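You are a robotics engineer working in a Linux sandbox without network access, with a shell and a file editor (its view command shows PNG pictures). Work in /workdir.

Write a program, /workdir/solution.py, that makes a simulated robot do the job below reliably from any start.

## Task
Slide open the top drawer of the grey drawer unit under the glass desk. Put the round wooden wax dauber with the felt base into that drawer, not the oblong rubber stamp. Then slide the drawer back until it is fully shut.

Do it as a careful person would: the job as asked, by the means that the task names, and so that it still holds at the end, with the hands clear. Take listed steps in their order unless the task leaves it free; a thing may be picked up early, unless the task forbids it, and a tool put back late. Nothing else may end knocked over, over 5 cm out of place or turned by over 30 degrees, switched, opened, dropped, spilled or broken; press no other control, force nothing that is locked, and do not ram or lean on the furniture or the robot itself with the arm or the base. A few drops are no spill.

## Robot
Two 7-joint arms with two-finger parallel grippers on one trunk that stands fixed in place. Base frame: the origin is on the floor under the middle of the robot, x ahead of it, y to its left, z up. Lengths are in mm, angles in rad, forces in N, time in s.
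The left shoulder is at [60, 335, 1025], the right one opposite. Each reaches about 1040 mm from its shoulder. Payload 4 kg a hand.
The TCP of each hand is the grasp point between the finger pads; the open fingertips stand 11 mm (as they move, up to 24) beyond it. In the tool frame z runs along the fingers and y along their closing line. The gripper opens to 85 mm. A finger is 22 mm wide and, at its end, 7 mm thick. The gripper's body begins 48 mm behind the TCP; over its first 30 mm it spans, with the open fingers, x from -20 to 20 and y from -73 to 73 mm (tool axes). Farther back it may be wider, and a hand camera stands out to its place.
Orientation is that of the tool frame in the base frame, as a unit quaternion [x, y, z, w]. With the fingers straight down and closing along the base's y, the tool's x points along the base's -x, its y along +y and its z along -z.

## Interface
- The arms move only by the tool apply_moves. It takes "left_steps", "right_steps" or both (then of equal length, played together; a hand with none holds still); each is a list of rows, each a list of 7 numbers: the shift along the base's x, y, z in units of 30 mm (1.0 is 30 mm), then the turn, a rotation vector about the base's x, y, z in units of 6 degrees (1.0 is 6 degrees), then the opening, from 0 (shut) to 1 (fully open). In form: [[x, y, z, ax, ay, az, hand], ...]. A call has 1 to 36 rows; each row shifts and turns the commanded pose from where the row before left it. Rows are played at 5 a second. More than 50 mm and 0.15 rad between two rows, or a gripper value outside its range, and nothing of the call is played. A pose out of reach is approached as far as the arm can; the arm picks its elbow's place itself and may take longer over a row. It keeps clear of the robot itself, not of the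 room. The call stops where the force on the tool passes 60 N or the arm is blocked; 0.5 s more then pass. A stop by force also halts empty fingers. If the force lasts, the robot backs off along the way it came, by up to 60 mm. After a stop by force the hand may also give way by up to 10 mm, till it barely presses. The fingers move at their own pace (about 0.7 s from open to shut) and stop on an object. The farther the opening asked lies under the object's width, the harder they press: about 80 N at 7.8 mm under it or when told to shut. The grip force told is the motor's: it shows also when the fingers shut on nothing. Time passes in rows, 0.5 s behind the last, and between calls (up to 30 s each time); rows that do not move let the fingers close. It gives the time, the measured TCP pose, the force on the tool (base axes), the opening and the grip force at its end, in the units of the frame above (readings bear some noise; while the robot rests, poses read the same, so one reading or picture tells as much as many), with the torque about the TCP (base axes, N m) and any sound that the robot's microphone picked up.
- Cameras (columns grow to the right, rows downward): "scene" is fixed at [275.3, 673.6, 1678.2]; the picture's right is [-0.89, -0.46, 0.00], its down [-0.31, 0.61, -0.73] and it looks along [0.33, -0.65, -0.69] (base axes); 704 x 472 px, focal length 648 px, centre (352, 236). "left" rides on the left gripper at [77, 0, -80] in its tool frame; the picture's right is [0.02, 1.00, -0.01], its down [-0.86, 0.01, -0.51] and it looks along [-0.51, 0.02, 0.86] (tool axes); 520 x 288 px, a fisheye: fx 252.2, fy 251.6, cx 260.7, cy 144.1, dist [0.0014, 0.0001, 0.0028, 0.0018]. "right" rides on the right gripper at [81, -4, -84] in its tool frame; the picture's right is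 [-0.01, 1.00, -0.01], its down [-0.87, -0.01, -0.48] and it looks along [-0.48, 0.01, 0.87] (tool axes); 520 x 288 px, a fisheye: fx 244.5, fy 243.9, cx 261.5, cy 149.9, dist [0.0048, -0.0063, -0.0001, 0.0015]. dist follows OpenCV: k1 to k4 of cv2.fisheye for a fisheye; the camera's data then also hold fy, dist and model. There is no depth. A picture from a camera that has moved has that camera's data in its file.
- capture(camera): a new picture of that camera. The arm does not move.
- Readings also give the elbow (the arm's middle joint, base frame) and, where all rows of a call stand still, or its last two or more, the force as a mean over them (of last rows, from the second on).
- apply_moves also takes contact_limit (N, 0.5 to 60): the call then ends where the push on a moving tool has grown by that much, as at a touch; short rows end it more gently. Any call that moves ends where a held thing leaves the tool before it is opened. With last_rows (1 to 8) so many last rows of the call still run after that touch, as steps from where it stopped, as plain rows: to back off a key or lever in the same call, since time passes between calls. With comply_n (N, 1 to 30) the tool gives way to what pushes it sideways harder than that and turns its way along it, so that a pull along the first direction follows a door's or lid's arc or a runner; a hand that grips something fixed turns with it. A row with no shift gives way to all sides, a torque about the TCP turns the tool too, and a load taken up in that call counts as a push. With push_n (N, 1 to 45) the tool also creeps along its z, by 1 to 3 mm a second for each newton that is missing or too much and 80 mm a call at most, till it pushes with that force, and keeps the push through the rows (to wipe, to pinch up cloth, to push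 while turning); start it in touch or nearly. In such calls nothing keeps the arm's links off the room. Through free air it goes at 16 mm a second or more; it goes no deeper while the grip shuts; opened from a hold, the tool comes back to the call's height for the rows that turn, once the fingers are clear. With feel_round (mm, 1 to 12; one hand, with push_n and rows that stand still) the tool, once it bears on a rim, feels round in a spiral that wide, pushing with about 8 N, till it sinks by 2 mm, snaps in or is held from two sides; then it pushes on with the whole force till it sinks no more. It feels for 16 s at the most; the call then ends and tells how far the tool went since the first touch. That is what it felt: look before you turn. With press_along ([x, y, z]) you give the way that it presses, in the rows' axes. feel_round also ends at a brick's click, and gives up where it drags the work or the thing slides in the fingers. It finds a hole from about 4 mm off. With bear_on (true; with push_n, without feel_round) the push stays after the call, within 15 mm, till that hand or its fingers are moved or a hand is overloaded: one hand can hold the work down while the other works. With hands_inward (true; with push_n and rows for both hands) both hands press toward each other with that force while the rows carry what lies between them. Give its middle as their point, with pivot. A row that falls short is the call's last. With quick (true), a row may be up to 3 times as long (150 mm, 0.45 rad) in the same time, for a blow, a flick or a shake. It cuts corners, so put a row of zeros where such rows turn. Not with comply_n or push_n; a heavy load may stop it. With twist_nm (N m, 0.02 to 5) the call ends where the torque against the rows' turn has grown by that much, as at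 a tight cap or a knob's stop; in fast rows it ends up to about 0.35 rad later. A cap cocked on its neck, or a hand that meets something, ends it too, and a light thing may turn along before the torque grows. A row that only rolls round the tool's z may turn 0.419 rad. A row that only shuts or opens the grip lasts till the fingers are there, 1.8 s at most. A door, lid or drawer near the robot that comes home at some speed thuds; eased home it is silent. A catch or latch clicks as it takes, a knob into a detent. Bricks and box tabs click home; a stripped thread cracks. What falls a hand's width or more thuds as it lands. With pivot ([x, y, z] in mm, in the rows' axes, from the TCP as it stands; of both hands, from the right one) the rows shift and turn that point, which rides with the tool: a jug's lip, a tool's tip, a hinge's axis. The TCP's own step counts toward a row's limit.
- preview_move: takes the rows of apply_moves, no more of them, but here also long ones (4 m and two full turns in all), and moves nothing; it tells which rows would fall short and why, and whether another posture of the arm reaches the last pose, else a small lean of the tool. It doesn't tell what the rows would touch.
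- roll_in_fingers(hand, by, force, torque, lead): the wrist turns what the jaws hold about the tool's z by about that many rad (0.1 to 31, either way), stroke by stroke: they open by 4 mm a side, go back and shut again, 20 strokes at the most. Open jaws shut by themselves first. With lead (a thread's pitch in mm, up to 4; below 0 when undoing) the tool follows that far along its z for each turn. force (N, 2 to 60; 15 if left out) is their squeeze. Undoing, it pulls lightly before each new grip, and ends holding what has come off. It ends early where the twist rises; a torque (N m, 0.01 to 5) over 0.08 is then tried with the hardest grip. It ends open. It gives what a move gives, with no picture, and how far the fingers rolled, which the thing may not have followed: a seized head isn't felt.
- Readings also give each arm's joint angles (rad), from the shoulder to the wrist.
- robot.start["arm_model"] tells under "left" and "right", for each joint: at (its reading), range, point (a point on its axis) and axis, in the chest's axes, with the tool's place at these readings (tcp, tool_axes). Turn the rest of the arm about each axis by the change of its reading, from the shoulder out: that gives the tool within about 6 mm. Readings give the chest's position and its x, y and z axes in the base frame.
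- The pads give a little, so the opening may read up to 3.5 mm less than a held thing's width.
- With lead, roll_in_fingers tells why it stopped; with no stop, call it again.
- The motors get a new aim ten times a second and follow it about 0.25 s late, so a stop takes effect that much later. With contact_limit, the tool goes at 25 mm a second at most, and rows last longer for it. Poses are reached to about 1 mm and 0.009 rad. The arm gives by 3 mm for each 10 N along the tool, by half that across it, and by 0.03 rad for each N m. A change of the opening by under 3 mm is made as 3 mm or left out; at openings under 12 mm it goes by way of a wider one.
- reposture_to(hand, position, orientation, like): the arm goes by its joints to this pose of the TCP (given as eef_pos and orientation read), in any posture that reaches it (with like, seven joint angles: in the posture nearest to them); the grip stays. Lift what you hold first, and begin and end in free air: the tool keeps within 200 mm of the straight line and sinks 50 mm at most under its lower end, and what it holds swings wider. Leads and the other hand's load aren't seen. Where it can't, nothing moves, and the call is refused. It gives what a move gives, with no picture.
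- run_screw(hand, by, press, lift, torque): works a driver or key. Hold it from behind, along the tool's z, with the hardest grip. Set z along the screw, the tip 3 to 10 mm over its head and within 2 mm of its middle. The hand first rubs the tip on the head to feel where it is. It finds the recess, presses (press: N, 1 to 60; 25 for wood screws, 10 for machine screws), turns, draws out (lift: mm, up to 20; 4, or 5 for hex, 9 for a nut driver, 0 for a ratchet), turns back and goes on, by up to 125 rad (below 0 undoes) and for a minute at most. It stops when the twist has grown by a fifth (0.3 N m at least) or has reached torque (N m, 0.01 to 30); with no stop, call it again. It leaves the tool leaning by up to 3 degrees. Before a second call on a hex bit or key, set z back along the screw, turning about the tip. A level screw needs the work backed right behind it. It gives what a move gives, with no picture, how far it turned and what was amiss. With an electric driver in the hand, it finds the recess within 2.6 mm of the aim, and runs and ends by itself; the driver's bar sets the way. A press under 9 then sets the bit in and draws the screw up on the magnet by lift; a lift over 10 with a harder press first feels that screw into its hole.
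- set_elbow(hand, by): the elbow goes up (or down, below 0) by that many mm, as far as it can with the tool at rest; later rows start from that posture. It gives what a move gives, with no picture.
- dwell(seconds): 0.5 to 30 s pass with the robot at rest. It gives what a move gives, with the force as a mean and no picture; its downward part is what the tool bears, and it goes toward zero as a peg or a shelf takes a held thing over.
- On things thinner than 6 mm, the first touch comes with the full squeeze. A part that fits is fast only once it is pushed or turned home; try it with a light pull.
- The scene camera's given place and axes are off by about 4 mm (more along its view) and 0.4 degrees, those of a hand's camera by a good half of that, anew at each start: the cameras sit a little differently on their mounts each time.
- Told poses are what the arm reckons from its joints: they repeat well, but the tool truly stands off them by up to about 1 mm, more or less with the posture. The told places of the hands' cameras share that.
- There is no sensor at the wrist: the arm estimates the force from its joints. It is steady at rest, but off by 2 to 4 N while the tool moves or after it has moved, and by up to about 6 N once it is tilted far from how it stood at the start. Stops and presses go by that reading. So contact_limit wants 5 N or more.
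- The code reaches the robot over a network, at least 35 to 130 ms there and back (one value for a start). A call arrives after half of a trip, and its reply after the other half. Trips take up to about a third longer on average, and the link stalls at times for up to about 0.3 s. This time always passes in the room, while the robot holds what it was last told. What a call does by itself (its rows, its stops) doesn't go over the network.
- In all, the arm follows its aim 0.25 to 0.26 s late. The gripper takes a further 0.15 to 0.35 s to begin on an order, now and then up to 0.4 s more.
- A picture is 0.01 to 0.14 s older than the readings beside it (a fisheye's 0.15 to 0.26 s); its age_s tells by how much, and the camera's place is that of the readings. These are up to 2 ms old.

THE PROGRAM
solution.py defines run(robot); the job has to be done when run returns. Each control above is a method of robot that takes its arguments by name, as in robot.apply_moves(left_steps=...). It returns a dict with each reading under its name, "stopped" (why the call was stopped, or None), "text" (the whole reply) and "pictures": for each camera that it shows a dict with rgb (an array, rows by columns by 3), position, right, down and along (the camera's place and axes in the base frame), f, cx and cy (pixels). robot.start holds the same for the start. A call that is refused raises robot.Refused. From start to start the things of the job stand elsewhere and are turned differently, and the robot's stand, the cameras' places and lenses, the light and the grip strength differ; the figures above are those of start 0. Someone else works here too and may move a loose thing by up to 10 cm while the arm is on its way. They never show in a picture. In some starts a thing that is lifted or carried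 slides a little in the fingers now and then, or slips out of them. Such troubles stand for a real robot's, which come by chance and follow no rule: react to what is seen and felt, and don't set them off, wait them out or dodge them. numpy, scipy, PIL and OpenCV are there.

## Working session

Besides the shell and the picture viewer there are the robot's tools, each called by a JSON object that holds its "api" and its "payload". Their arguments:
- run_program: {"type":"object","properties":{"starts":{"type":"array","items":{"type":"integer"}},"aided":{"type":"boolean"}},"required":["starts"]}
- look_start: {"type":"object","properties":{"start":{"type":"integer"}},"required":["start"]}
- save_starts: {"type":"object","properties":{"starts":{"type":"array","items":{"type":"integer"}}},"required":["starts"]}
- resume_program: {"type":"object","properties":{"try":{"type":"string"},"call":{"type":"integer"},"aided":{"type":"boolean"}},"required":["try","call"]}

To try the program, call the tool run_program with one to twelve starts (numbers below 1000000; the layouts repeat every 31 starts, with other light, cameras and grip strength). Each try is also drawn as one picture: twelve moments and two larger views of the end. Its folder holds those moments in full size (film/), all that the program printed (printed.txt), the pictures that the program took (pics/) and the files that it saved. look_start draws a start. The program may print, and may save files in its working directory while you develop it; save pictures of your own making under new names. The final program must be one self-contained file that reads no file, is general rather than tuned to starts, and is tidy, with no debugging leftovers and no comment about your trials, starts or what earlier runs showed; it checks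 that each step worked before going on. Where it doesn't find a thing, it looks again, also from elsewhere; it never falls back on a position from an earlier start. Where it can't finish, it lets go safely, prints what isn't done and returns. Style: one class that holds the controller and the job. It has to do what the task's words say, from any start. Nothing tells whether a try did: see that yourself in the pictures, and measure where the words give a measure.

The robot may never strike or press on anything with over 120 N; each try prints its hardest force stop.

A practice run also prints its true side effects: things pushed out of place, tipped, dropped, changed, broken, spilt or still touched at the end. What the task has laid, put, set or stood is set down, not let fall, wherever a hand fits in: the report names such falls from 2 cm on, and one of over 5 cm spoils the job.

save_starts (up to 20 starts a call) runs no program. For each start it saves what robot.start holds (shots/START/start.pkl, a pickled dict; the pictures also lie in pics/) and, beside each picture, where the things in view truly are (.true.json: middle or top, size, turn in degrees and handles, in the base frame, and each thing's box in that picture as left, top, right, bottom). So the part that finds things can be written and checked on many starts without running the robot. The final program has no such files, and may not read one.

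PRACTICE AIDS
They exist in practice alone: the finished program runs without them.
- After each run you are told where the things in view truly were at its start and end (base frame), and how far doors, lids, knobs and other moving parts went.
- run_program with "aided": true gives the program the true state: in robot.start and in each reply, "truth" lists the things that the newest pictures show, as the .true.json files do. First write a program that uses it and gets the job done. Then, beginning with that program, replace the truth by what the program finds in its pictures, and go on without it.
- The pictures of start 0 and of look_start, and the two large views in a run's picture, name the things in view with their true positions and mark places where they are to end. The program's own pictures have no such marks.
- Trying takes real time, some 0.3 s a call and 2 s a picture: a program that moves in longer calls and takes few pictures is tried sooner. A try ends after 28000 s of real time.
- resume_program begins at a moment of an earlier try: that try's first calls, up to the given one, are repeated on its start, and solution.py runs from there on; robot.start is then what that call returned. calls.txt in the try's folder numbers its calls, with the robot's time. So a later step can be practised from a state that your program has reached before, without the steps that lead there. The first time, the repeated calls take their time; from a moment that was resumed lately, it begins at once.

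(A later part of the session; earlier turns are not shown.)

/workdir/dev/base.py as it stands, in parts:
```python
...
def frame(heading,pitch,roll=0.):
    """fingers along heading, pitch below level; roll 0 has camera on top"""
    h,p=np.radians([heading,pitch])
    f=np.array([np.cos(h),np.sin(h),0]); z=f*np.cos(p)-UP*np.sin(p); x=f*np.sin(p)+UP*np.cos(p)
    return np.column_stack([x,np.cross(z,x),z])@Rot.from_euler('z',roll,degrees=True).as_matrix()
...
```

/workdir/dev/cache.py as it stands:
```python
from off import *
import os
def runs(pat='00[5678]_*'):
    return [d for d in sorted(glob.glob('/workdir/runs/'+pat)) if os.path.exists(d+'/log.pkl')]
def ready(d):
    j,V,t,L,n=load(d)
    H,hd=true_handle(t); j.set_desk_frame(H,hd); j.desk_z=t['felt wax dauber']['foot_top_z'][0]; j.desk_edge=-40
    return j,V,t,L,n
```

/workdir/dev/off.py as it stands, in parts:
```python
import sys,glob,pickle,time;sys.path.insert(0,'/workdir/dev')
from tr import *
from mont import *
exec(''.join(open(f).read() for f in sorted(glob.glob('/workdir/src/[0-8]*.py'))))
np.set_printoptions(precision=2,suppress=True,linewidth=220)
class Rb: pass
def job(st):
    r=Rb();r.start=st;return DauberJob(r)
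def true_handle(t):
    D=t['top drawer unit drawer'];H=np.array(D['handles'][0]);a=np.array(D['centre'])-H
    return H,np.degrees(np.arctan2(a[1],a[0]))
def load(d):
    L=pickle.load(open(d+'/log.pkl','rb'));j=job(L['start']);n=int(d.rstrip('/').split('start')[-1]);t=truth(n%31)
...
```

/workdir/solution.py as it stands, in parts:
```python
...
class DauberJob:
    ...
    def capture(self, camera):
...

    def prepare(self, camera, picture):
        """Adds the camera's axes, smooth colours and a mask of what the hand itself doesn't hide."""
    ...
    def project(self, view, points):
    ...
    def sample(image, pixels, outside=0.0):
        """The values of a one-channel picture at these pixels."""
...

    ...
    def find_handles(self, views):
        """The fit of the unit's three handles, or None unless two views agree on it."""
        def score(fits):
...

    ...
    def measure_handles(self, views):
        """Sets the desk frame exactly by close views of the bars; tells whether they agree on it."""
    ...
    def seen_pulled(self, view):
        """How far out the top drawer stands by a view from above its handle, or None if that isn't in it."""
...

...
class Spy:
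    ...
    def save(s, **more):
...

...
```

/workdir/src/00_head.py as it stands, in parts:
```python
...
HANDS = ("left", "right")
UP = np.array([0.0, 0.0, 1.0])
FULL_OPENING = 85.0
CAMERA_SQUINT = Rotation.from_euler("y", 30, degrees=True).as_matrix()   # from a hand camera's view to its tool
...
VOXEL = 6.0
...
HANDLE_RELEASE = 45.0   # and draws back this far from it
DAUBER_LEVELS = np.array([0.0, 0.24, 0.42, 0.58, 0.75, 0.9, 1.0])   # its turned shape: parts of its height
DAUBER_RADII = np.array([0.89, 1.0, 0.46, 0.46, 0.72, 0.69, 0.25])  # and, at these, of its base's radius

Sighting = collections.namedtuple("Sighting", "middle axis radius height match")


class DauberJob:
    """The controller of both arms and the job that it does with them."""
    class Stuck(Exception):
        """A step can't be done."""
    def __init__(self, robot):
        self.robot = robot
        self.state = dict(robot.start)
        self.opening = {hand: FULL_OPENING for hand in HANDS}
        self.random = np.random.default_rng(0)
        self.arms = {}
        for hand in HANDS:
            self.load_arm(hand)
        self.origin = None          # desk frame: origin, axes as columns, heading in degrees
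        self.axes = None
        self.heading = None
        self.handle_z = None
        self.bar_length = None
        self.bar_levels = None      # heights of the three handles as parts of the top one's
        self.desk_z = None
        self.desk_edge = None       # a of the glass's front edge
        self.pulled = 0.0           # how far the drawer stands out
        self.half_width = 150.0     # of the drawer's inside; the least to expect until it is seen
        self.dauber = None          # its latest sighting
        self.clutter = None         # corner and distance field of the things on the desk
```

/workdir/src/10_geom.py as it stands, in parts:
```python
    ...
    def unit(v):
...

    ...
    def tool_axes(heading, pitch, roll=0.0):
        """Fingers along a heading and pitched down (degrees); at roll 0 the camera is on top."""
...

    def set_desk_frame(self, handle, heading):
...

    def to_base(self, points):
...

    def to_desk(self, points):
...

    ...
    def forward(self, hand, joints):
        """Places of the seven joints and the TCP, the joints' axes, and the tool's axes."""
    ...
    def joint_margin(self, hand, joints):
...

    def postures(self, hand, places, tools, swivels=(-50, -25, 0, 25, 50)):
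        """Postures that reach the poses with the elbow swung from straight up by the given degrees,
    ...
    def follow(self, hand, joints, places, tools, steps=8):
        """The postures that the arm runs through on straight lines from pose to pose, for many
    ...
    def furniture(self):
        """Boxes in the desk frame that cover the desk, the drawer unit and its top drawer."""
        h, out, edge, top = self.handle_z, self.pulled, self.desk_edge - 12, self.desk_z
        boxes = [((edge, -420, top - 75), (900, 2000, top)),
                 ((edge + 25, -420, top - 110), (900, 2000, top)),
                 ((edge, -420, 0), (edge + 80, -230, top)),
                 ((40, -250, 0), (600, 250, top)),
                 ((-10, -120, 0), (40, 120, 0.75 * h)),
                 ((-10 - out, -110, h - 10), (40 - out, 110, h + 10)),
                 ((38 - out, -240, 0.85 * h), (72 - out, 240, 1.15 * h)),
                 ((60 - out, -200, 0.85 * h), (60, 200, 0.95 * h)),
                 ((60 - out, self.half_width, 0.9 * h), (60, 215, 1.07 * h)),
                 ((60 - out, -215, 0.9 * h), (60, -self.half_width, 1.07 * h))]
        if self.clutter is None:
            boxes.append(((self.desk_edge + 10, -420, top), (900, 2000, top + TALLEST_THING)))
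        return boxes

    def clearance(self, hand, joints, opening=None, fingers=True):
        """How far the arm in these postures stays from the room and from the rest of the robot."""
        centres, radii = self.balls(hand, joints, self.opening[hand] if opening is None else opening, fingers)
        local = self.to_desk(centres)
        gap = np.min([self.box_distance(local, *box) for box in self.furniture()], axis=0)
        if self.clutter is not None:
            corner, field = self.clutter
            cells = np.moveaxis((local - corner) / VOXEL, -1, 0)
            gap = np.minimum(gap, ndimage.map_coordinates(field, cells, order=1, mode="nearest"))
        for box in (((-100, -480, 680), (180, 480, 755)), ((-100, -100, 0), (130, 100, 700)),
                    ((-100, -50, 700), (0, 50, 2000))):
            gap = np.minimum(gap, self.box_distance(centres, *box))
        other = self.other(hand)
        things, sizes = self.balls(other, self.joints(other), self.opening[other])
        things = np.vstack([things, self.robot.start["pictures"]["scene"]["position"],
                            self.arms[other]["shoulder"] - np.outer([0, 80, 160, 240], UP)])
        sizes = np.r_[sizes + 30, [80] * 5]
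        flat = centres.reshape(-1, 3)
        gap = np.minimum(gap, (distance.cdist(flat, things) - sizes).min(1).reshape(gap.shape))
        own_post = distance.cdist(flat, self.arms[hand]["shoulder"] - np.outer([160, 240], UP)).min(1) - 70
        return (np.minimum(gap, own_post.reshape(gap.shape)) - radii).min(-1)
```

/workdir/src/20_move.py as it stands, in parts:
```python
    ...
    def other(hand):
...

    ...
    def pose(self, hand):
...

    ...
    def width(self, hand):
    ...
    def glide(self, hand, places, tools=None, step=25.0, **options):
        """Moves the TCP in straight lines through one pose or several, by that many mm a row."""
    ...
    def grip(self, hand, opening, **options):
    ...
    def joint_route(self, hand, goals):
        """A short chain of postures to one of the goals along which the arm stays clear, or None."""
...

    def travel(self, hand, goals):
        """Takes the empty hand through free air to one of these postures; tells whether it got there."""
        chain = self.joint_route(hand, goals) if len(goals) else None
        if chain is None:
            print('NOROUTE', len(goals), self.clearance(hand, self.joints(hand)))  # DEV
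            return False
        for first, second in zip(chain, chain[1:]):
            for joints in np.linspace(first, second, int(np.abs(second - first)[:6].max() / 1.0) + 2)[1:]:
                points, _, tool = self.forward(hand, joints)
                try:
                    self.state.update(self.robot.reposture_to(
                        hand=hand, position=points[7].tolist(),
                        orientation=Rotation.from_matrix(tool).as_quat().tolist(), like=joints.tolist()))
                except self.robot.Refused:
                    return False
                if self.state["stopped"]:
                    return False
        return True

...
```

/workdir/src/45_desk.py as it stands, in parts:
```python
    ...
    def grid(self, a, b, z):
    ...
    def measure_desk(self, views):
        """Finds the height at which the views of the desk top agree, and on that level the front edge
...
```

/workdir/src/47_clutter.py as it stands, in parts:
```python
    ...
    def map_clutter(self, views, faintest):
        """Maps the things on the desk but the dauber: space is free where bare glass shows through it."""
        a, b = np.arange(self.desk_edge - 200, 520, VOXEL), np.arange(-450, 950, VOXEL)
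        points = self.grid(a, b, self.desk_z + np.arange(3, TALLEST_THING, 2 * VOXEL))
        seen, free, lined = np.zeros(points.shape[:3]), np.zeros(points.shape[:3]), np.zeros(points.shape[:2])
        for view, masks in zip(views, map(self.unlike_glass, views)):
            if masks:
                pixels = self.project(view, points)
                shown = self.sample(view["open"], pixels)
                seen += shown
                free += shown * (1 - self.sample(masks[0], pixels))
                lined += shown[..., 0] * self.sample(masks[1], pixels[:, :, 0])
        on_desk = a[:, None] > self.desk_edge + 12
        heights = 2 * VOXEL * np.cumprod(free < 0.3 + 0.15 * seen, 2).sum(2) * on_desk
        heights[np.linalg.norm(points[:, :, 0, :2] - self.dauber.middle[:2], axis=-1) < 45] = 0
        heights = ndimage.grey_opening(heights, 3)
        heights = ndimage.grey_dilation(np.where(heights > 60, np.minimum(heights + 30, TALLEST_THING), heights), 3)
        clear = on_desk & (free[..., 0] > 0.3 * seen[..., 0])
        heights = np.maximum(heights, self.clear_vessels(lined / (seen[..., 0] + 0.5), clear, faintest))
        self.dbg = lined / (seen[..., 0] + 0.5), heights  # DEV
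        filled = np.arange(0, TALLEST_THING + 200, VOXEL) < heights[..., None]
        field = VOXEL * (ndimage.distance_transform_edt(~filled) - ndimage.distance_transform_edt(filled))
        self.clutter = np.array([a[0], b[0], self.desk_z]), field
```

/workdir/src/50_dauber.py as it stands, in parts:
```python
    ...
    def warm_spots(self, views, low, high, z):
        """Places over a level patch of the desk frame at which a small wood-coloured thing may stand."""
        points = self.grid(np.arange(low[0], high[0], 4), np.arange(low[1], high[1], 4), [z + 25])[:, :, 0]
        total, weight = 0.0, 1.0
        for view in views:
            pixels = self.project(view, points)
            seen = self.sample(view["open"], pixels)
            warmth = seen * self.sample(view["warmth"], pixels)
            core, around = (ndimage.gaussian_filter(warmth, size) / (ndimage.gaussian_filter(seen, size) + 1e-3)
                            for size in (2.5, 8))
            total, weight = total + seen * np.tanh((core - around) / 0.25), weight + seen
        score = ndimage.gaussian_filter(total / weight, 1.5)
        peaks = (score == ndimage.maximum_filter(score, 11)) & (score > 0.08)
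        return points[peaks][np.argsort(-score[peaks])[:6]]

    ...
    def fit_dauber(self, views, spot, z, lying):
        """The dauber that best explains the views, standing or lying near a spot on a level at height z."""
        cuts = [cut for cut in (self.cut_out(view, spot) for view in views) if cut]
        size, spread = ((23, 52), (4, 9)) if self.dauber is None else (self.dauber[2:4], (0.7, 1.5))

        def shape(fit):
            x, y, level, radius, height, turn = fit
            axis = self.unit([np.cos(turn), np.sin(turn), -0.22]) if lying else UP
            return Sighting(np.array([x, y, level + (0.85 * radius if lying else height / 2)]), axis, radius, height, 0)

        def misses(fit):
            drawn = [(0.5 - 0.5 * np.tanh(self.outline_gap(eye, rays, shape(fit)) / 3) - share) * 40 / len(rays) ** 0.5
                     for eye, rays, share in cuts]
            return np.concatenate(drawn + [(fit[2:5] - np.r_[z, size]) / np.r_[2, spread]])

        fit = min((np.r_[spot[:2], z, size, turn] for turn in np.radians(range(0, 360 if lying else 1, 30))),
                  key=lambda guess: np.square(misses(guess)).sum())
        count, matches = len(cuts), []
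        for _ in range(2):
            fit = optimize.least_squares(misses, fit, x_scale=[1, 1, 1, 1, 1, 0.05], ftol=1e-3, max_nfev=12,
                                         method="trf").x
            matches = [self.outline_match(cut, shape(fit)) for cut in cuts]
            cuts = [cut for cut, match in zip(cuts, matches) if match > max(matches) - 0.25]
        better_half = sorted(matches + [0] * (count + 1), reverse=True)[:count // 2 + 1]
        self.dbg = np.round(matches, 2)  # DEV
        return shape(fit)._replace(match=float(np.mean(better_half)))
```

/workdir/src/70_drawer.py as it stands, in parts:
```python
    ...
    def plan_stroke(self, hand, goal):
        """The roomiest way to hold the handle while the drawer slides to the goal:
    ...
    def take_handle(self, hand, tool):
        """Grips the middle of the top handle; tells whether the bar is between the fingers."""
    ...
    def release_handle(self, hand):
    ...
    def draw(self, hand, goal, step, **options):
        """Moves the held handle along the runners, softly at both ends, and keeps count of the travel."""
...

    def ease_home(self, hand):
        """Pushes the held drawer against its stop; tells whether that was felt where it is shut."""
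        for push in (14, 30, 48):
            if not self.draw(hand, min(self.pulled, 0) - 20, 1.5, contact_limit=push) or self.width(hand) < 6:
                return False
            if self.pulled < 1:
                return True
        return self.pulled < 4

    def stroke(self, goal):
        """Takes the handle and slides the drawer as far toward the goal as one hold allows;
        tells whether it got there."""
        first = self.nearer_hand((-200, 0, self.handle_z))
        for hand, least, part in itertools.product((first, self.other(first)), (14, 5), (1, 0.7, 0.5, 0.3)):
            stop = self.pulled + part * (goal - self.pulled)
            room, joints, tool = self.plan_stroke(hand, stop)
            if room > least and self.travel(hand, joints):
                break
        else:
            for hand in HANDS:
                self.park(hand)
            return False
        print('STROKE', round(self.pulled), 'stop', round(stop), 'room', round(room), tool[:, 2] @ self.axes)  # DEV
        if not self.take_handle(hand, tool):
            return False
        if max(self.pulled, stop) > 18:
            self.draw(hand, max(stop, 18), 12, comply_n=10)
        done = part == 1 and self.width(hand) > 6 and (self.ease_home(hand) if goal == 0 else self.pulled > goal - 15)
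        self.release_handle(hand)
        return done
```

View /workdir/dev/o.png

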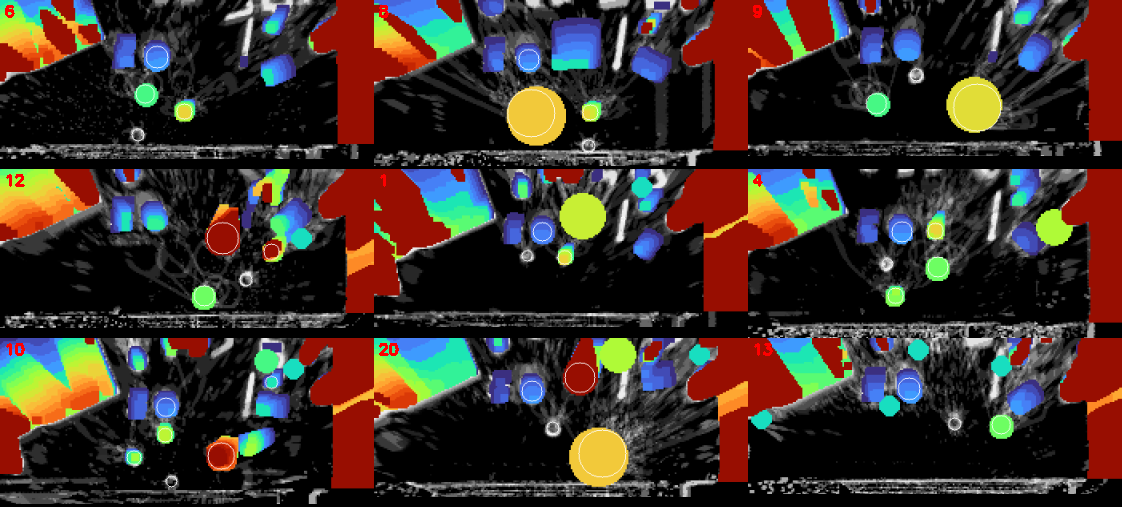

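View /workdir/dev/o2.png

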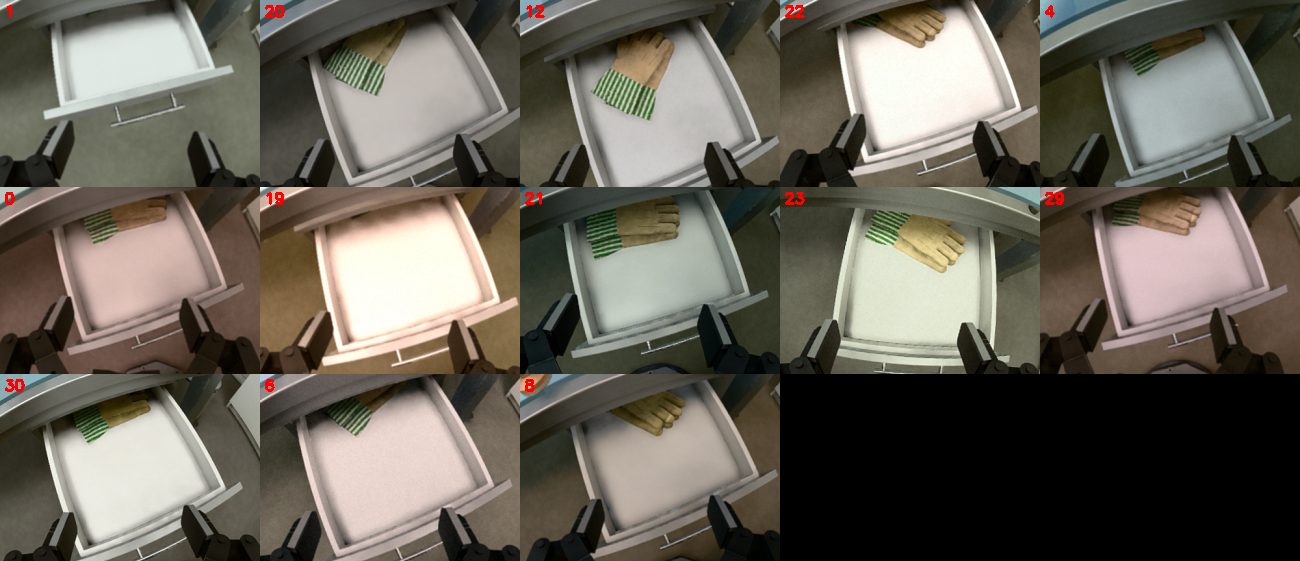

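```bash
cd /workdir; sed -i 's/np.minimum(heights + 30, TALLEST_THING)/np.minimum(heights + 42, TALLEST_THING)/' src/47_clutter.py
python3 - <<'E'
s=open('src/00_head.py').read()
s=s.replace('''DAUBER_LEVELS =''','''OPEN_TRAVEL = 300.0     # how far the drawer is drawn out
FLOOR_LEVEL = 0.95      # the rough height of its floor as a part of its handle's; the rest is felt
HOVER = 100.0           # the hand begins this far from the dauber
DAUBER_LEVELS =''')
s=s.replace('''"middle axis radius height match")
''','''"middle axis radius height match")
Transfer = collections.namedtuple("Transfer", "merit room hand joints places tools")
''')
s=s.replace('''        self.half_width = 150.0     # of the drawer's inside; the least to expect until it is seen
''','''        self.spots = None           # bare places on its floor, as a and b
        self.survey = []            # the latest views of the desk top
''')
open('src/00_head.py','w').write(s)

s=open('src/10_geom.py').read()
s=s.replace('''        h, out, edge, top = self.handle_z, self.pulled, self.desk_edge - 12, self.desk_z
''','''        h, out, edge, top = self.handle_z, self.pulled, self.desk_edge - 12, self.desk_z
        wall = 0.87 * self.bar_length
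''').replace('self.half_width','wall').replace('(60, 200, 0.95 * h)','(60, 200, FLOOR_LEVEL * h)')
s=s.replace('''        """How far the arm in these postures stays from the room and from the rest of the robot."""''',
'''        """How far the arm in these postures stays from the room and from the rest of the robot;
        for a grasp, the fingers' ends and the dauber are left out."""''')
s=s.replace('''        for box in (((-100, -480''','''        if fingers and self.dauber:
            gap = np.minimum(gap, np.linalg.norm(centres - self.dauber.middle, axis=-1) - 35)
        for box in (((-100, -480''')
open('src/10_geom.py','w').write(s)

s=open('src/20_move.py').read()
i=s.index('    def travel(self')
s=s[:i]+'''    def swing(self, hand, goal, stride=1.0):
        """Turns the joints evenly to a posture, in shorter strides where long ones are refused."""
        start = self.joints(hand)
        for joints in np.linspace(start, goal, int(np.abs(goal - start)[:6].max() / stride) + 2)[1:]:
            points, _, tool = self.forward(hand, joints)
            try:
                self.state.update(self.robot.reposture_to(
                    hand=hand, position=points[7].tolist(),
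                    orientation=Rotation.from_matrix(tool).as_quat().tolist(), like=joints.tolist()))
            except self.robot.Refused:
                if stride > 0.2:
                    return self.swing(hand, goal, 0.2)
                self.glide(hand, points[7], tool)
            if self.state["stopped"] or np.abs(self.joints(hand) - joints)[[1, 3, 5]].max() > 0.4:
                return False
        return True

    def travel(self, hand, goals):
        """Takes the empty hand through free air to one of these postures; tells whether it got there."""
        chain = self.joint_route(hand, goals)
        if chain is None: print('NOROUTE', len(goals), self.clearance(hand, self.joints(hand)))  # DEV
        return chain is not None and all(self.swing(hand, joints) for joints in chain[1:])

    def travel_to(self, hand, places, tools, ranks):
        """Takes the empty hand to one of these poses: of those with room to spare, one of lowest rank."""
        choices = []
        for extra, swivels in ((0, (-15, 0, 15)), (1.5, (-45, -30, 30, 45))):
            joints, index = self.postures(hand, places, tools, swivels)
            if len(joints):
                roomy = self.clearance(hand, joints) > 25
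                choices += [(rank + extra, joints[roomy & (ranks[index] == rank)]) for rank in set(ranks[index[roomy]])]
        if not choices: print('NOROOM')  # DEV
        return any(self.travel(hand, goals) for _, goals in sorted(choices, key=lambda choice: choice[0])[:3])

    def park(self, hand):
        """Draws the arm up in front of its own shoulder, out of the other one's way."""
        side = np.sign(self.arms[hand]["shoulder"][1])
        x, y, z, roll = np.array(list(itertools.product((380, 440), (420, 300), (1230, 1300), (-90, 0, 90, 180)))).T
        places = np.column_stack([x, side * y, z])
        if np.linalg.norm(places - self.pose(hand)[0], axis=1).min() < 10:
            return True
        return self.travel_to(hand, places, self.tool_axes(0, 85, roll), np.arange(len(z)) // 4)

    def hands_near(self, point):
        """Both hands, first the one whose shoulder is nearer to a point of the desk frame."""
        return sorted(HANDS, key=lambda hand: np.linalg.norm(self.arms[hand]["shoulder"] - self.to_base(point)))

    def look(self, hands, eye, target, rolls=(0,)):
        """A view of a target from about this place (both in the desk frame) by the first of the hands
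        that gets there: a list of that one view, or an empty one."""
        start = self.robot.start
        ranks = np.repeat(np.arange(5), 40)
        eyes = self.to_base(eye) + 30 * ranks[:, None] * self.unit(self.random.normal(size=(len(ranks), 3)))
        x, y, z = self.unit(self.to_base(target) - eyes).T
        spins = np.resize(rolls, len(ranks)) + self.random.uniform(-1, 1, len(ranks)) * (8 + 8 * ranks)
        tools = self.tool_axes(np.degrees(np.arctan2(y, x)), np.degrees(np.arcsin(-z)), spins) @ CAMERA_SQUINT
        for hand in hands:
            mount = Rotation.from_quat(start[hand + "_orientation"]).inv().apply(
                np.subtract(start["pictures"][hand]["position"], start[hand + "_eef_pos"]))
            self.park(self.other(hand))
            if self.travel_to(hand, eyes - tools @ mount, tools, ranks):
                return [self.capture(hand)]
        return []

'''
open('src/20_move.py','w').write(s)

s=open('src/50_dauber.py').read()
s=s.replace("[np.argsort(-score[peaks])[:6]]","[np.argsort(-score[peaks])[:14]]").replace(''', max_nfev=12,
                                         method="trf").x''',', max_nfev=12).x')
s+='''    def find_dauber(self, views, low, high, z, least):
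        """The best sighting over a level patch of the desk frame that matches at least so well, or None.
        The stamp's oblong base and ball handle match a round outline far less well."""
        spots, found = self.warm_spots(views, low, high, z), []
        for lying in (False, True):
            for spot in spots:
                seen = self.fit_dauber(views, spot, z, lying)
                if seen.match > least and 16 < seen.radius < 30 and 1.4 < seen.height / seen.radius < 3.1:
                    found.append(seen)
            if any(seen.match > 0.93 for seen in found):
                break
        print('SEEN', len(views), [(self.to_desk(s.middle).round(), s.axis[2] < .9, round(s.match, 2)) for s in found])  # DEV
        return max(found, key=lambda seen: seen.match + 0.04 * seen.axis[2], default=None)

    def find_dauber_near(self, views, middle, reach, least):
        centre = self.to_desk(middle)[:2]
        return self.find_dauber(views, centre - reach, centre + reach, self.desk_z, least)

    def look_down(self, b, a=50.0):
        """A view of a stretch of the desk top from high above."""
        hands = self.hands_near((0, b + 200, self.desk_z))
        return self.look(hands, (a - 140, b, self.desk_z + 470), (a, b, self.desk_z))

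    def look_round(self, middle):
        """Slanted views of a place on the desk from three sides."""
        a, b, z = self.to_desk(middle)
        hands = self.hands_near((0, b + 200, z))[:1]
        return [view for side in (210, 0, -210) for view in
                self.look(hands, (self.desk_edge - 140, b + side, z + 230), (a + 20, b, z))]

    def survey_desk(self):
        """Finds the dauber from above, and makes sure of its shape from the sides."""
        views = []
        for stations in (((20, 50), (250, 50), (480, 50)), ((380, 230), (130, 230), (-150, 100), (700, 100))):
            views += [view for station in stations for view in self.look_down(*station)]
            rough = views and self.find_dauber(views, (self.desk_edge - 10, -400), (520, 950), self.desk_z, 0.8)
            if rough:
                close = self.look_round(rough.middle)
                seen = self.find_dauber_near(close or views, rough.middle, 140, 0.87)
                if seen:
                    self.survey = views + close
                    self.measure_desk(self.survey)
                    self.dauber = self.find_dauber_near(self.survey, seen.middle, 50, 0.87) or seen
                    return
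        raise self.Stuck("the dauber isn't to be seen on the desk")

'''
open('src/50_dauber.py','w').write(s)

s=open('src/70_drawer.py').read()
i=s.index('    def ease_home')
s=s[:i]+'''    def ease_home(self, hand):
        """Pushes the held drawer against its stop; tells whether that was felt where it is shut."""
        for push in (16, 32, 48):
            if not self.draw(hand, min(self.pulled, 0) - 20, 1.5, contact_limit=push) or self.width(hand) < 6:
                return False
            if self.pulled < 1:
                return True
        return self.pulled < 8

    def stroke(self, goal):
        """Takes the handle and slides the drawer as far toward the goal as one hold allows;
        tells whether it got there."""
        for hand, least, part in itertools.product(self.handle_hands(), (12, 4), (1, 0.92, 0.7, 0.5, 0.3)):
            self.park(self.other(hand))
            stop = self.pulled + part * (goal - self.pulled)
            if part < 1 and min(abs(stop - self.pulled), stop) < 40:
                continue
            room, joints, tool = self.plan_stroke(hand, stop)
            if room > least and self.travel(hand, joints):
                break
        else:
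            return False
        print('STROKE', hand, round(self.pulled), 'stop', round(stop), 'room', round(room), tool[:, 2] @ self.axes)  # DEV
        if not self.take_handle(hand, tool):
            self.check_drawer()
            return False
        if max(self.pulled, stop) > 18:
            self.draw(hand, max(stop, 18), 12, comply_n=10)
        held = self.width(hand) > 6
        done = held and part == 1 and (self.ease_home(hand) if goal == 0 else self.pulled > goal - 15)
        self.release_handle(hand)
        if not held:
            self.check_drawer()
        return done

    def handle_hands(self):
        return self.hands_near((-200, 0, self.handle_z))

    def look_into_drawer(self):
        middle = (self.desk_edge - self.pulled) / 2
        return self.look(self.handle_hands(), (min(middle - 70, -200), 0, self.handle_z + 400),
                         (middle - 20, 0, self.handle_z), (0, 90, 180, -90))

    def check_drawer(self):
        """Looks down on the drawer and corrects the count of its travel by that view, which it returns."""
        for _ in range(3):
            for view in self.look_into_drawer():
                seen = self.seen_pulled(view)
                print('PULLED', seen, round(self.pulled, 1))  # DEV
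                if seen is not None:
                    self.pulled = max(seen, 0) if abs(seen - self.pulled) > 12 else self.pulled
                    return view
        raise self.Stuck("the top drawer's handle isn't to be seen")

    def bare_spots(self, view):
        """Places on the floor of the open drawer, as a and b, with nothing else close by."""
        a, b = np.arange(60 - self.pulled, self.desk_edge + 40, 3), np.arange(-150, 151, 3)
        points = self.grid(a, b, [FLOOR_LEVEL * self.handle_z])[:, :, 0]
        pixels = self.project(view, points)
        light, warmth, seen = (self.sample(view[name], pixels) for name in ("light", "warmth", "open"))
        bare = (ndimage.gaussian_gradient_magnitude(light, 1) < 0.05) & (seen > 0.5)
        bare &= np.abs(ndimage.gaussian_filter(warmth, 1) - np.median(warmth)) < 0.25
        space = 3 * ndimage.distance_transform_edt(bare)
        space[(a < 110 - self.pulled) | (a > self.desk_edge - 55)] = 0
        space[:, np.abs(b) > 90] = 0
        if space.max() < 28:
            raise self.Stuck("there is no room in the drawer")
        return self.to_desk(points[space >= min(55, space.max() - 8)])[:, :2]

'''
open('src/70_drawer.py','w').write(s)
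E
cat > src/75_carry.py <<'E'
    # ------------------------------------------------------------------ moving the dauber

    def grasp_point(self):
        """Where the TCP holds the dauber: at the knob, or across its middle if it lies."""
        middle, axis, radius, height, _ = self.dauber
        if axis[2] > 0.9:
            return middle + UP * max(0.33 * height, 25 - 0.2 * height)
        return middle + UP * (27 - 0.85 * radius)

    def grasp_opening(self):
        return 1.44 * self.dauber.radius + 32 if self.dauber.axis[2] > 0.9 else FULL_OPENING

    def plan_grasps(self, hand):
        """The best postures in which to hover before the dauber, with their heading, pitch and roll."""
        axis, place = self.dauber.axis, self.grasp_point()
        headings = np.arange(0, 360, 10)
        if axis[2] < 0.9:
            headings = np.degrees(np.arctan2(axis[1], axis[0])) + headings[(headings + 10) % 90 <= 20]
        angles = np.array(list(itertools.product(headings, (90, 78, 66, 56, 48, 41, 35, 29, 23), (0, 180))))
        tools = self.tool_axes(*angles.T)
        joints, index = self.postures(hand, place - HOVER * tools[:, :, 2], tools, (-25, 0, 25))
        if not len(joints):
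            return joints, angles[index]
        paths, able = self.follow(hand, joints, np.broadcast_to(place, (len(joints), 1, 3)), tools[index, None], 5)
        room = self.clearance(hand, paths, self.grasp_opening(), fingers=False).min(1)
        merit = np.minimum(room, 40) + 0.12 * angles[index, 1] + 30 * np.minimum(self.joint_margin(hand, paths).min(1), 0.6)
        best = [i for i in np.argsort(-merit - self.random.normal(0, 3, len(merit))) if able[i] and room[i] > 0][:60]
        return joints[best], angles[index[best]]

    def draft_routes(self, angles):
        """For each grasp a random route of poses that keeps the dauber level: the grasp, up, over the
        desk to its edge, over a bare spot in the drawer, and down onto that."""
        count, here = len(angles), self.to_desk(self.grasp_point())
        spot = self.random.choice(self.spots, count)
        gate = np.column_stack([np.full(count, self.desk_edge + 20), self.random.uniform(-90, 110, count)])
        via = here[:2] + self.random.uniform(0, 1, (count, 2)) * (gate - here[:2]) + self.random.normal(0, 30, (count, 2))
        via[:, 0] = np.maximum(via[:, 0], self.desk_edge + 25)
        level = here[2] + self.random.choice((35, 35, 35, 60, 140, 220, 320), count)
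        heights = [np.full(count, here[2])] + [level] * 4
        heights.append(heights[0] - self.desk_z + FLOOR_LEVEL * self.handle_z)
        places = np.dstack([np.stack([here[:2] + 0 * via] * 2 + [via, gate, spot, spot], 1), np.stack(heights, 1)])
        turn = (self.heading + self.random.normal(90, 20, count) - angles[:, 0]) % 180
        turn -= 180 * (turn > self.random.uniform(30, 150, count))
        parts = np.sort(np.clip(self.random.uniform(-0.3, 1.2, (count, 2)), 0, 1), 1)
        headings = angles[:, :1] + turn[:, None] * np.pad(parts, ((0, 0), (2, 2)), constant_values=(0, 1))
        tools = [self.tool_axes(heading, angles[:, 1], angles[:, 2]) for heading in headings.T]
        return self.to_base(places), np.stack(tools, 1), np.abs(turn)

    def plan_transfer(self, hand, count=700):
        """The roomiest of many ways for this hand to take the dauber into the drawer, or None."""
        joints, angles = self.plan_grasps(hand)
        if not len(joints):
            return None
        which = np.arange(count) % len(joints)
        places, tools, turn = self.draft_routes(angles[which])
        paths, able = self.follow(hand, joints[which], places, tools, 7)
        if not able.any():
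            return None
        paths, places, tools, turn = paths[able], places[able], tools[able], turn[able]
        room = self.clearance(hand, paths, self.grasp_opening(), fingers=False)
        load = self.forward(hand, paths[:, 14:])[0][:, :, 7] + self.dauber.middle - self.grasp_point()
        on_way = np.minimum(room[:, :-7].min(1), self.clutter_distance(load).min(1) - 30)
        in_drawer = room[:, -7:].min(1)
        merit = (np.minimum(on_way, 20) + 0.5 * np.minimum(on_way, 45) + np.minimum(in_drawer, 25)
                 + 30 * np.minimum(self.joint_margin(hand, paths).min(1), 0.5) - 12 * tools[:, 0, 2, 2]
                 - 0.02 * np.linalg.norm(np.diff(places, axis=1), axis=2).sum(1) - 0.02 * turn)
        room = np.minimum(on_way, in_drawer)
        best = np.argmax(merit - 100 * (room < 6))
        print('PLAN', hand, len(joints), able.sum(), 'merit %.0f way %.0f in %.0f' % (merit[best], on_way[best], in_drawer[best]), angles[which][able][best], round(turn[best]), self.to_desk(places[best]).round().astype(int).tolist())  # DEV
        return Transfer(merit[best], room[best], hand, paths[best, :1], places[best], tools[best])

    def choose_transfer(self):
        """Plans with both hands; the faintest signs of glassware count as long as they leave a way."""
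        for faintest in (0.13, 0.13, 0.18, 0.3):
            self.map_clutter(self.survey, faintest)
            plans = [plan for plan in map(self.plan_transfer, HANDS) if plan and plan.room >= 6]
            if plans:
                return max(plans, key=lambda plan: plan.merit)
        raise self.Stuck("there is no free way from the dauber to the drawer")

    def take_dauber(self, plan):
        """Closes in on the dauber, looking at it on the way, and grips it; tells whether it is held."""
        hand, tool = plan.hand, plan.tools[0]
        self.grip(hand, self.grasp_opening())
        for gap in (45, 0, None):
            seen = self.find_dauber_near([self.capture(hand)], self.dauber.middle, 60, 0.7)
            if not seen or np.linalg.norm(seen.middle - self.dauber.middle) > (12 if gap is None else 20):
                break
            if gap is None:
                if 0.6 * self.dauber.radius < self.grip(hand, 0) < self.grasp_opening() - 8:
                    return True
                self.grip(hand, self.grasp_opening())
                break
            self.dauber = self.dauber._replace(middle=seen.middle)
            if self.glide(hand, self.grasp_point() - gap * tool[:, 2], tool, 5, contact_limit=10):
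                break
        self.glide(hand, plan.places[0] - HOVER * tool[:, 2], tool, 15)
        return False

    def holds(self, hand):
        return self.width(hand) > 0.5 * self.dauber.radius

    def carry(self, plan):
        """Takes the held dauber to just above the drawer's floor; tells whether it is still held."""
        hand, places = plan.hand, plan.places.copy()
        places[1] += self.pose(hand)[0] - places[0]
        places[-1] += 35 * UP
        for place, tool, step in zip(places[1:], plan.tools[1:], (8, 18, 18, 18, 18)):
            stopped = self.glide(hand, place, tool, step)
            if not self.holds(hand):
                return False
            if stopped or np.linalg.norm(self.pose(hand)[0] - place) > 25:
                raise self.Stuck("the way to the drawer is blocked")
        return True

    def set_down(self, hand, depth):
        """Lowers the hand by up to that much until its load is borne; tells whether that was felt."""
        goal = self.pose(hand)[0] - depth * UP
        for _ in range(4):
            before = self.pose(hand)[0]
            stopped = self.glide(hand, goal, step=2.5, contact_limit=6)
            if not stopped or not self.holds(hand):
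                return False
            if before[2] - self.pose(hand)[0][2] < 3:
                return True
        return False

    def let_go(self, hand, height):
        """Opens the fingers and draws them straight up to that height."""
        self.grip(hand, self.grasp_opening())
        place = self.pose(hand)[0]
        self.glide(hand, place + 40 * UP, step=10)
        self.glide(hand, place + max(height - place[2], 70) * UP)

    def dauber_in_drawer(self):
        floor = FLOOR_LEVEL * self.handle_z
        views = [self.check_drawer()]
        views += self.look(self.handle_hands(), (-self.pulled, 0, floor + 330), (-80, 0, floor), (0, 90, 180, -90))
        return self.find_dauber(views, (60 - self.pulled, -190), (80, 190), floor, 0.7) is not None

E
cat > src/80_job.py <<'E'
    # ------------------------------------------------------------------ the job

    def get_bearings(self):
        views = [self.prepare(camera, picture) for camera, picture in self.robot.start["pictures"].items()]
        fit = self.find_handles(views)
        for turn in (25, -50):
            if fit is not None:
                break
            for hand in HANDS:
                place, tool = self.pose(hand)
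                aside = [-30, 50 * np.sign(self.arms[hand]["shoulder"][1]), 30]
                self.glide(hand, place + aside, Rotation.from_euler("z", turn, degrees=True).as_matrix() @ tool)
            views += [self.capture(camera) for camera in ("scene", *HANDS)]
            fit = self.find_handles(views)
        if fit is None:
            raise self.Stuck("the drawer unit isn't to be seen")
        self.set_desk_frame(fit[:3], fit[3])
        self.bar_length, self.bar_levels = fit[4], np.r_[1, fit[5:]]
        self.desk_z, self.desk_edge = 1.56 * self.handle_z, -70.0
        views += self.look_down(150)
        for b in (420, 0, 280):
            views += self.look_down(b)
            if self.measure_desk(views):
                break
        else:
            raise self.Stuck("the desk top isn't to be seen")
        close, h, rolls = [], self.handle_z, (-90, 90, 180)
        for b in (0, 60, -60):
            close += self.look(self.handle_hands(), (-250, b, h + 230), (-25, 0, h), rolls)
            close += self.look(self.handle_hands(), (-215 - self.pulled, b, h), (0, 0, h - 30), rolls)
            if self.measure_handles(close) and self.measure_desk(views):
                return
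        raise self.Stuck("the top drawer's handle isn't to be made out")

    def open_drawer(self):
        for _ in range(5):
            self.stroke(OPEN_TRAVEL)
            if self.pulled > 0.9 * OPEN_TRAVEL:
                view = self.check_drawer()
                if self.pulled > 0.9 * OPEN_TRAVEL:
                    break
        else:
            view = self.check_drawer()
        if self.pulled < 0.7 * OPEN_TRAVEL:
            raise self.Stuck("the drawer doesn't come out far enough")
        self.spots = self.bare_spots(view)

    def stow_dauber(self):
        for _ in range(7):
            self.clutter = None
            self.survey_desk()
            for hand in HANDS:
                self.park(hand)
            plan = self.choose_transfer()
            if not (self.travel(plan.hand, plan.joints) and self.take_dauber(plan)):
                continue
            if self.carry(plan) and not self.set_down(plan.hand, 65) and self.holds(plan.hand):
                raise self.Stuck("the drawer's floor isn't felt")
            self.let_go(plan.hand, plan.places[1, 2])
            if self.dauber_in_drawer():
                return
        raise self.Stuck("the dauber doesn't stay in the fingers")

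    def shut_drawer(self):
        for _ in range(6):
            if self.stroke(0):
                self.check_drawer()
                if self.pulled < 8:
                    return
        raise self.Stuck("the drawer doesn't go home")

    def stand_clear(self):
        for hand in HANDS:
            self.park(hand)

    def run(self):
        steps = [("finding the drawer", self.get_bearings), ("opening the top drawer", self.open_drawer),
                 ("putting the dauber into it", self.stow_dauber), ("shutting it", self.shut_drawer)]
        try:
            while steps:
                steps[0][1]()
                steps.pop(0)
        except (self.Stuck, self.robot.Refused) as trouble:
            print(f"Not done: {', '.join(name for name, _ in steps)} ({trouble}).")
        self.stand_clear()
E
python3 - <<'E'
s=open('/workdir/src/10_geom.py').read()
s=s.replace('''        if self.clutter is not None:
            corner, field = self.clutter
            cells = np.moveaxis((local - corner) / VOXEL, -1, 0)
            gap = np.minimum(gap, ndimage.map_coordinates(field, cells, order=1, mode="nearest"))
''','''        if self.clutter is not None:
            gap = np.minimum(gap, self.clutter_distance(centres))
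''').replace('''    def clearance(''','''    def clutter_distance(self, points):
        corner, field = self.clutter
        cells = np.moveaxis((self.to_desk(points) - corner) / VOXEL, -1, 0)
        return ndimage.map_coordinates(field, cells, order=1, mode="nearest")

    def clearance(''')
open('/workdir/src/10_geom.py','w').write(s)
E
cat > dev/full.py <<'E'

def run(robot):
    r = Spy(robot); j = DauberJob(r); notes = []
    def tag(name, t=None):
        f = getattr(j, name)
        def g(*a, **k):
            old = r.tag; r.tag = t or name; print('>>', name, r.n)
            try: return f(*a, **k)
            finally:
                r.tag = old
                notes.append((name, r.n, {k: getattr(j, k) for k in ('origin', 'heading', 'handle_z', 'bar_length', 'desk_z', 'desk_edge', 'pulled', 'spots')}, j.dauber and tuple(j.dauber)))
        setattr(j, name, g)
    tag('get_bearings'); tag('survey_desk', 'survey'); tag('check_drawer', 'inside'); tag('take_dauber', 'take'); tag('carry'); tag('set_down'); tag('dauber_in_drawer', 'verify'); tag('shut_drawer')
    try: j.run()
    finally: r.save(notes=notes); print('END', r.st['t']); print(' ' * 3000)
E
bash dev/mk.sh full; wc solution.py
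```

```text
 1192  7774 67869 solution.py
```

```bash
cd /workdir/dev; cat > t_plan.py <<'E'
from cache import *
for d in sum([runs(p) for p in sys.argv[1:]],[]):
    j,V,t,L,n=ready(d);W=L['truth']['felt wax dauber']
    U=[v for v in V if v['tag'] in ('first','high','low','survey')]
    j.measure_desk(U);j.dauber=j.fit_dauber(U,np.array(W['centre'],float),j.desk_z,False);j.survey=U;j.pulled=300;j.bar_length=175
    j.state['left_joint angles']=[1.45,.13,1.35,1.23,-.13,1.79,1.7];j.state['right_joint angles']=[-1.452, 0.134, -1.346, 1.23, 0.127, 1.789, 1.719]
    I=[v for v in V if v['tag']=='inside']
    j.spots=j.bare_spots(I[0]) if I and n!=1 else np.array(list(itertools.product(range(-190,int(j.desk_edge-55),6),range(-90,91,6))))
    print(n,'spots',len(j.spots),j.spots.min(0),j.spots.max(0));t0=time.time()
    try: j.choose_transfer()
    except j.Stuck as e: print(e)
    print('  %.1fs'%(time.time()-t0))
E
python3 t_plan.py '007_start[14]' '008_start9' '005_start13' '006_start20' '007_start22' '008_start2[146]' '008_start1[29]'
```

```text
1 spots 589 [-190  -90] [-82  90]
PLAN left 60 57 merit 46 way 32 in 17 [ 0 35  0] 87 [[193, 376, 775], [193, 376, 810], [115, 309, 810], [-2, -2, 810], [-112, 0, 810], [-112, 0, 508]]
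  1.5s
4 spots 1419 [-189.  -90.] [-120.   90.]
PLAN left 5 181 merit -57 way -28 in -4 [310  23   0] 25 [[160, 432, 884], [160, 432, 919], [-6, 453, 919], [-44, 23, 919], [-129, -57, 919], [-129, -57, 560]]
PLAN left 5 195 merit -45 way -21 in 0 [310  23   0] 28 [[160, 432, 884], [160, 432, 944], [-21, 448, 944], [-44, -72, 944], [-135, -72, 944], [-135, -72, 560]]
PLAN left 5 178 merit -74 way -43 in 0 [310  23   0] 36 [[160, 432, 884], [160, 432, 944], [63, 326, 944], [-44, 28, 944], [-156, -36, 944], [-156, -36, 560]]
PLAN left 5 166 merit -65 way -30 in -8 [310  23   0] 30 [[160, 432, 884], [160, 432, 919], [11, 451, 919], [-44, -86, 919], [-129, -45, 919], [-129, -45, 560]]
there is no free way from the dauber to the drawer
  7.5s
9 spots 620 [-190  -90] [-76  90]
PLAN left 60 112 merit 37 way 20 in 13 [ 0 29  0] 62 [[234, 320, 868], [234, 320, 1088], [51, 26, 1088], [2, 0, 1088], [-106, 12, 1088], [-106, 12, 544]]
  1.6s
13 spots 620 [-190  -90] [-76  90]
PLAN left 37 73 merit 52 way 35 in 22 [330  29   0] 50 [[196, 176, 880], [196, 176, 940], [42, 154, 940], [2, -86, 940], [-118, -66, 940], [-118, -66, 573]]
PLAN right 32 100 merit 58 way 35 in 23 [20 29  0] 90 [[196, 176, 880], [196, 176, 915], [118, 122, 915], [2, 7, 915], [-106, -48, 915], [-106, -48, 573]]
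  2.1s
20 spots 1589 [-189.  -90.] [-81.  90.]
PLAN left 60 243 merit 42 way 29 in 15 [310  23   0] 36 [[181, 279, 910], [181, 279, 1130], [124, 120, 1130], [-6, -36, 1130], [-114, -45, 1130], [-114, -45, 604]]
  2.3s
22 spots 1929 [-189.  -90.] [-75.  90.]
PLAN left 29 191 merit 21 way -0 in 23 [320  41   0] 10 [[168, 307, 703], [168, 307, 843], [36, 191, 843], [0, 86, 843], [-93, -63, 843], [-93, -63, 457]]
PLAN left 29 192 merit 13 way -5 in 26 [320  41   0] 28 [[168, 307, 703], [168, 307, 843], [86, 268, 843], [0, 70, 843], [-111, -78, 843], [-111, -78, 457]]
PLAN left 29 177 merit 15 way -0 in 22 [320  41   0] 25 [[168, 307, 703], [168, 307, 923], [102, 339, 923], [0, 108, 923], [-117, -12, 923], [-117, -12, 457]]
PLAN left 29 210 merit 22 way 1 in 26 [320  48   0] 26 [[168, 307, 703], [168, 307, 843], [133, 105, 843], [0, 44, 843], [-111, -18, 843], [-111, -18, 457]]
there is no free way from the dauber to the drawer
  7.8s
21 spots 1397 [-189.  -90.] [-114.   90.]
PLAN left 60 156 merit 15 way 32 in -5 [350  35   0] 75 [[80, 418, 890], [80, 418, 1210], [51, 327, 1210], [-38, 30, 1210], [-162, -15, 1210], [-162, -15, 580]]
PLAN left 60 168 merit 21 way 32 in -6 [330  41   0] 37 [[80, 418, 890], [80, 418, 1210], [-33, 233, 1210], [-38, 77, 1210], [-147, 78, 1210], [-147, 78, 580]]
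PLAN left 60 151 merit 7 way 32 in -19 [10 35  0] 94 [[80, 418, 890], [80, 418, 1210], [-23, 123, 1210], [-38, 64, 1210], [-174, -60, 1210], [-174, -60, 580]]
PLAN left 60 184 merit 17 way 32 in -12 [340  41   0] 36 [[80, 418, 890], [80, 418, 1210], [21, 261, 1210], [-38, 88, 1210], [-147, 81, 1210], [-147, 81, 580]]
there is no free way from the dauber to the drawer
  8.0s
24 spots 620 [-190  -90] [-76  90]
PLAN left 60 506 merit 82 way 45 in 28 [340  66   0] 7 [[5, 39, 704], [5, 39, 739], [7, 42, 739], [2, -24, 739], [-124, -66, 739], [-124, -66, 473]]
PLAN right 35 1 merit -15 way 34 in -45 [ 70  23 180] 14 [[5, 39, 704], [5, 39, 924], [7, -31, 924], [2, 1, 924], [-190, -42, 924], [-190, -42, 473]]
  3.3s
26 spots 558 [-190  -90] [-88  90]
PLAN left 60 468 merit 51 way 21 in 25 [80 78  0] 40 [[145, 471, 696], [145, 471, 1016], [-7, 130, 1016], [-12, 3, 1016], [-136, -6, 1016], [-136, -6, 433]]
  2.8s
12 spots 1441 [-189.  -90.] [-84.  90.]
PLAN left 21 37 merit 44 way 23 in 14 [340  29   0] 48 [[102, 28, 845], [102, 28, 880], [-3, -49, 880], [-8, -50, 880], [-105, -90, 880], [-105, -90, 533]]
PLAN right 60 369 merit 75 way 39 in 25 [350  66   0] 49 [[102, 28, 845], [102, 28, 905], [94, 0, 905], [-8, -5, 905], [-126, -30, 905], [-126, -30, 533]]
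  2.7s
19 spots 2238 [-189.  -90.] [-81.  90.]
PLAN left 60 48 merit 63 way 37 in 23 [ 0 35  0] 74 [[121, 259, 829], [121, 259, 864], [98, 139, 864], [-4, 12, 864], [-111, -69, 864], [-111, -69, 520]]
PLAN right 60 330 merit 72 way 49 in 24 [30 48  0] 63 [[121, 259, 829], [121, 259, 889], [89, 231, 889], [-4, 16, 889], [-138, -9, 889], [-138, -9, 520]]
  2.7s
```

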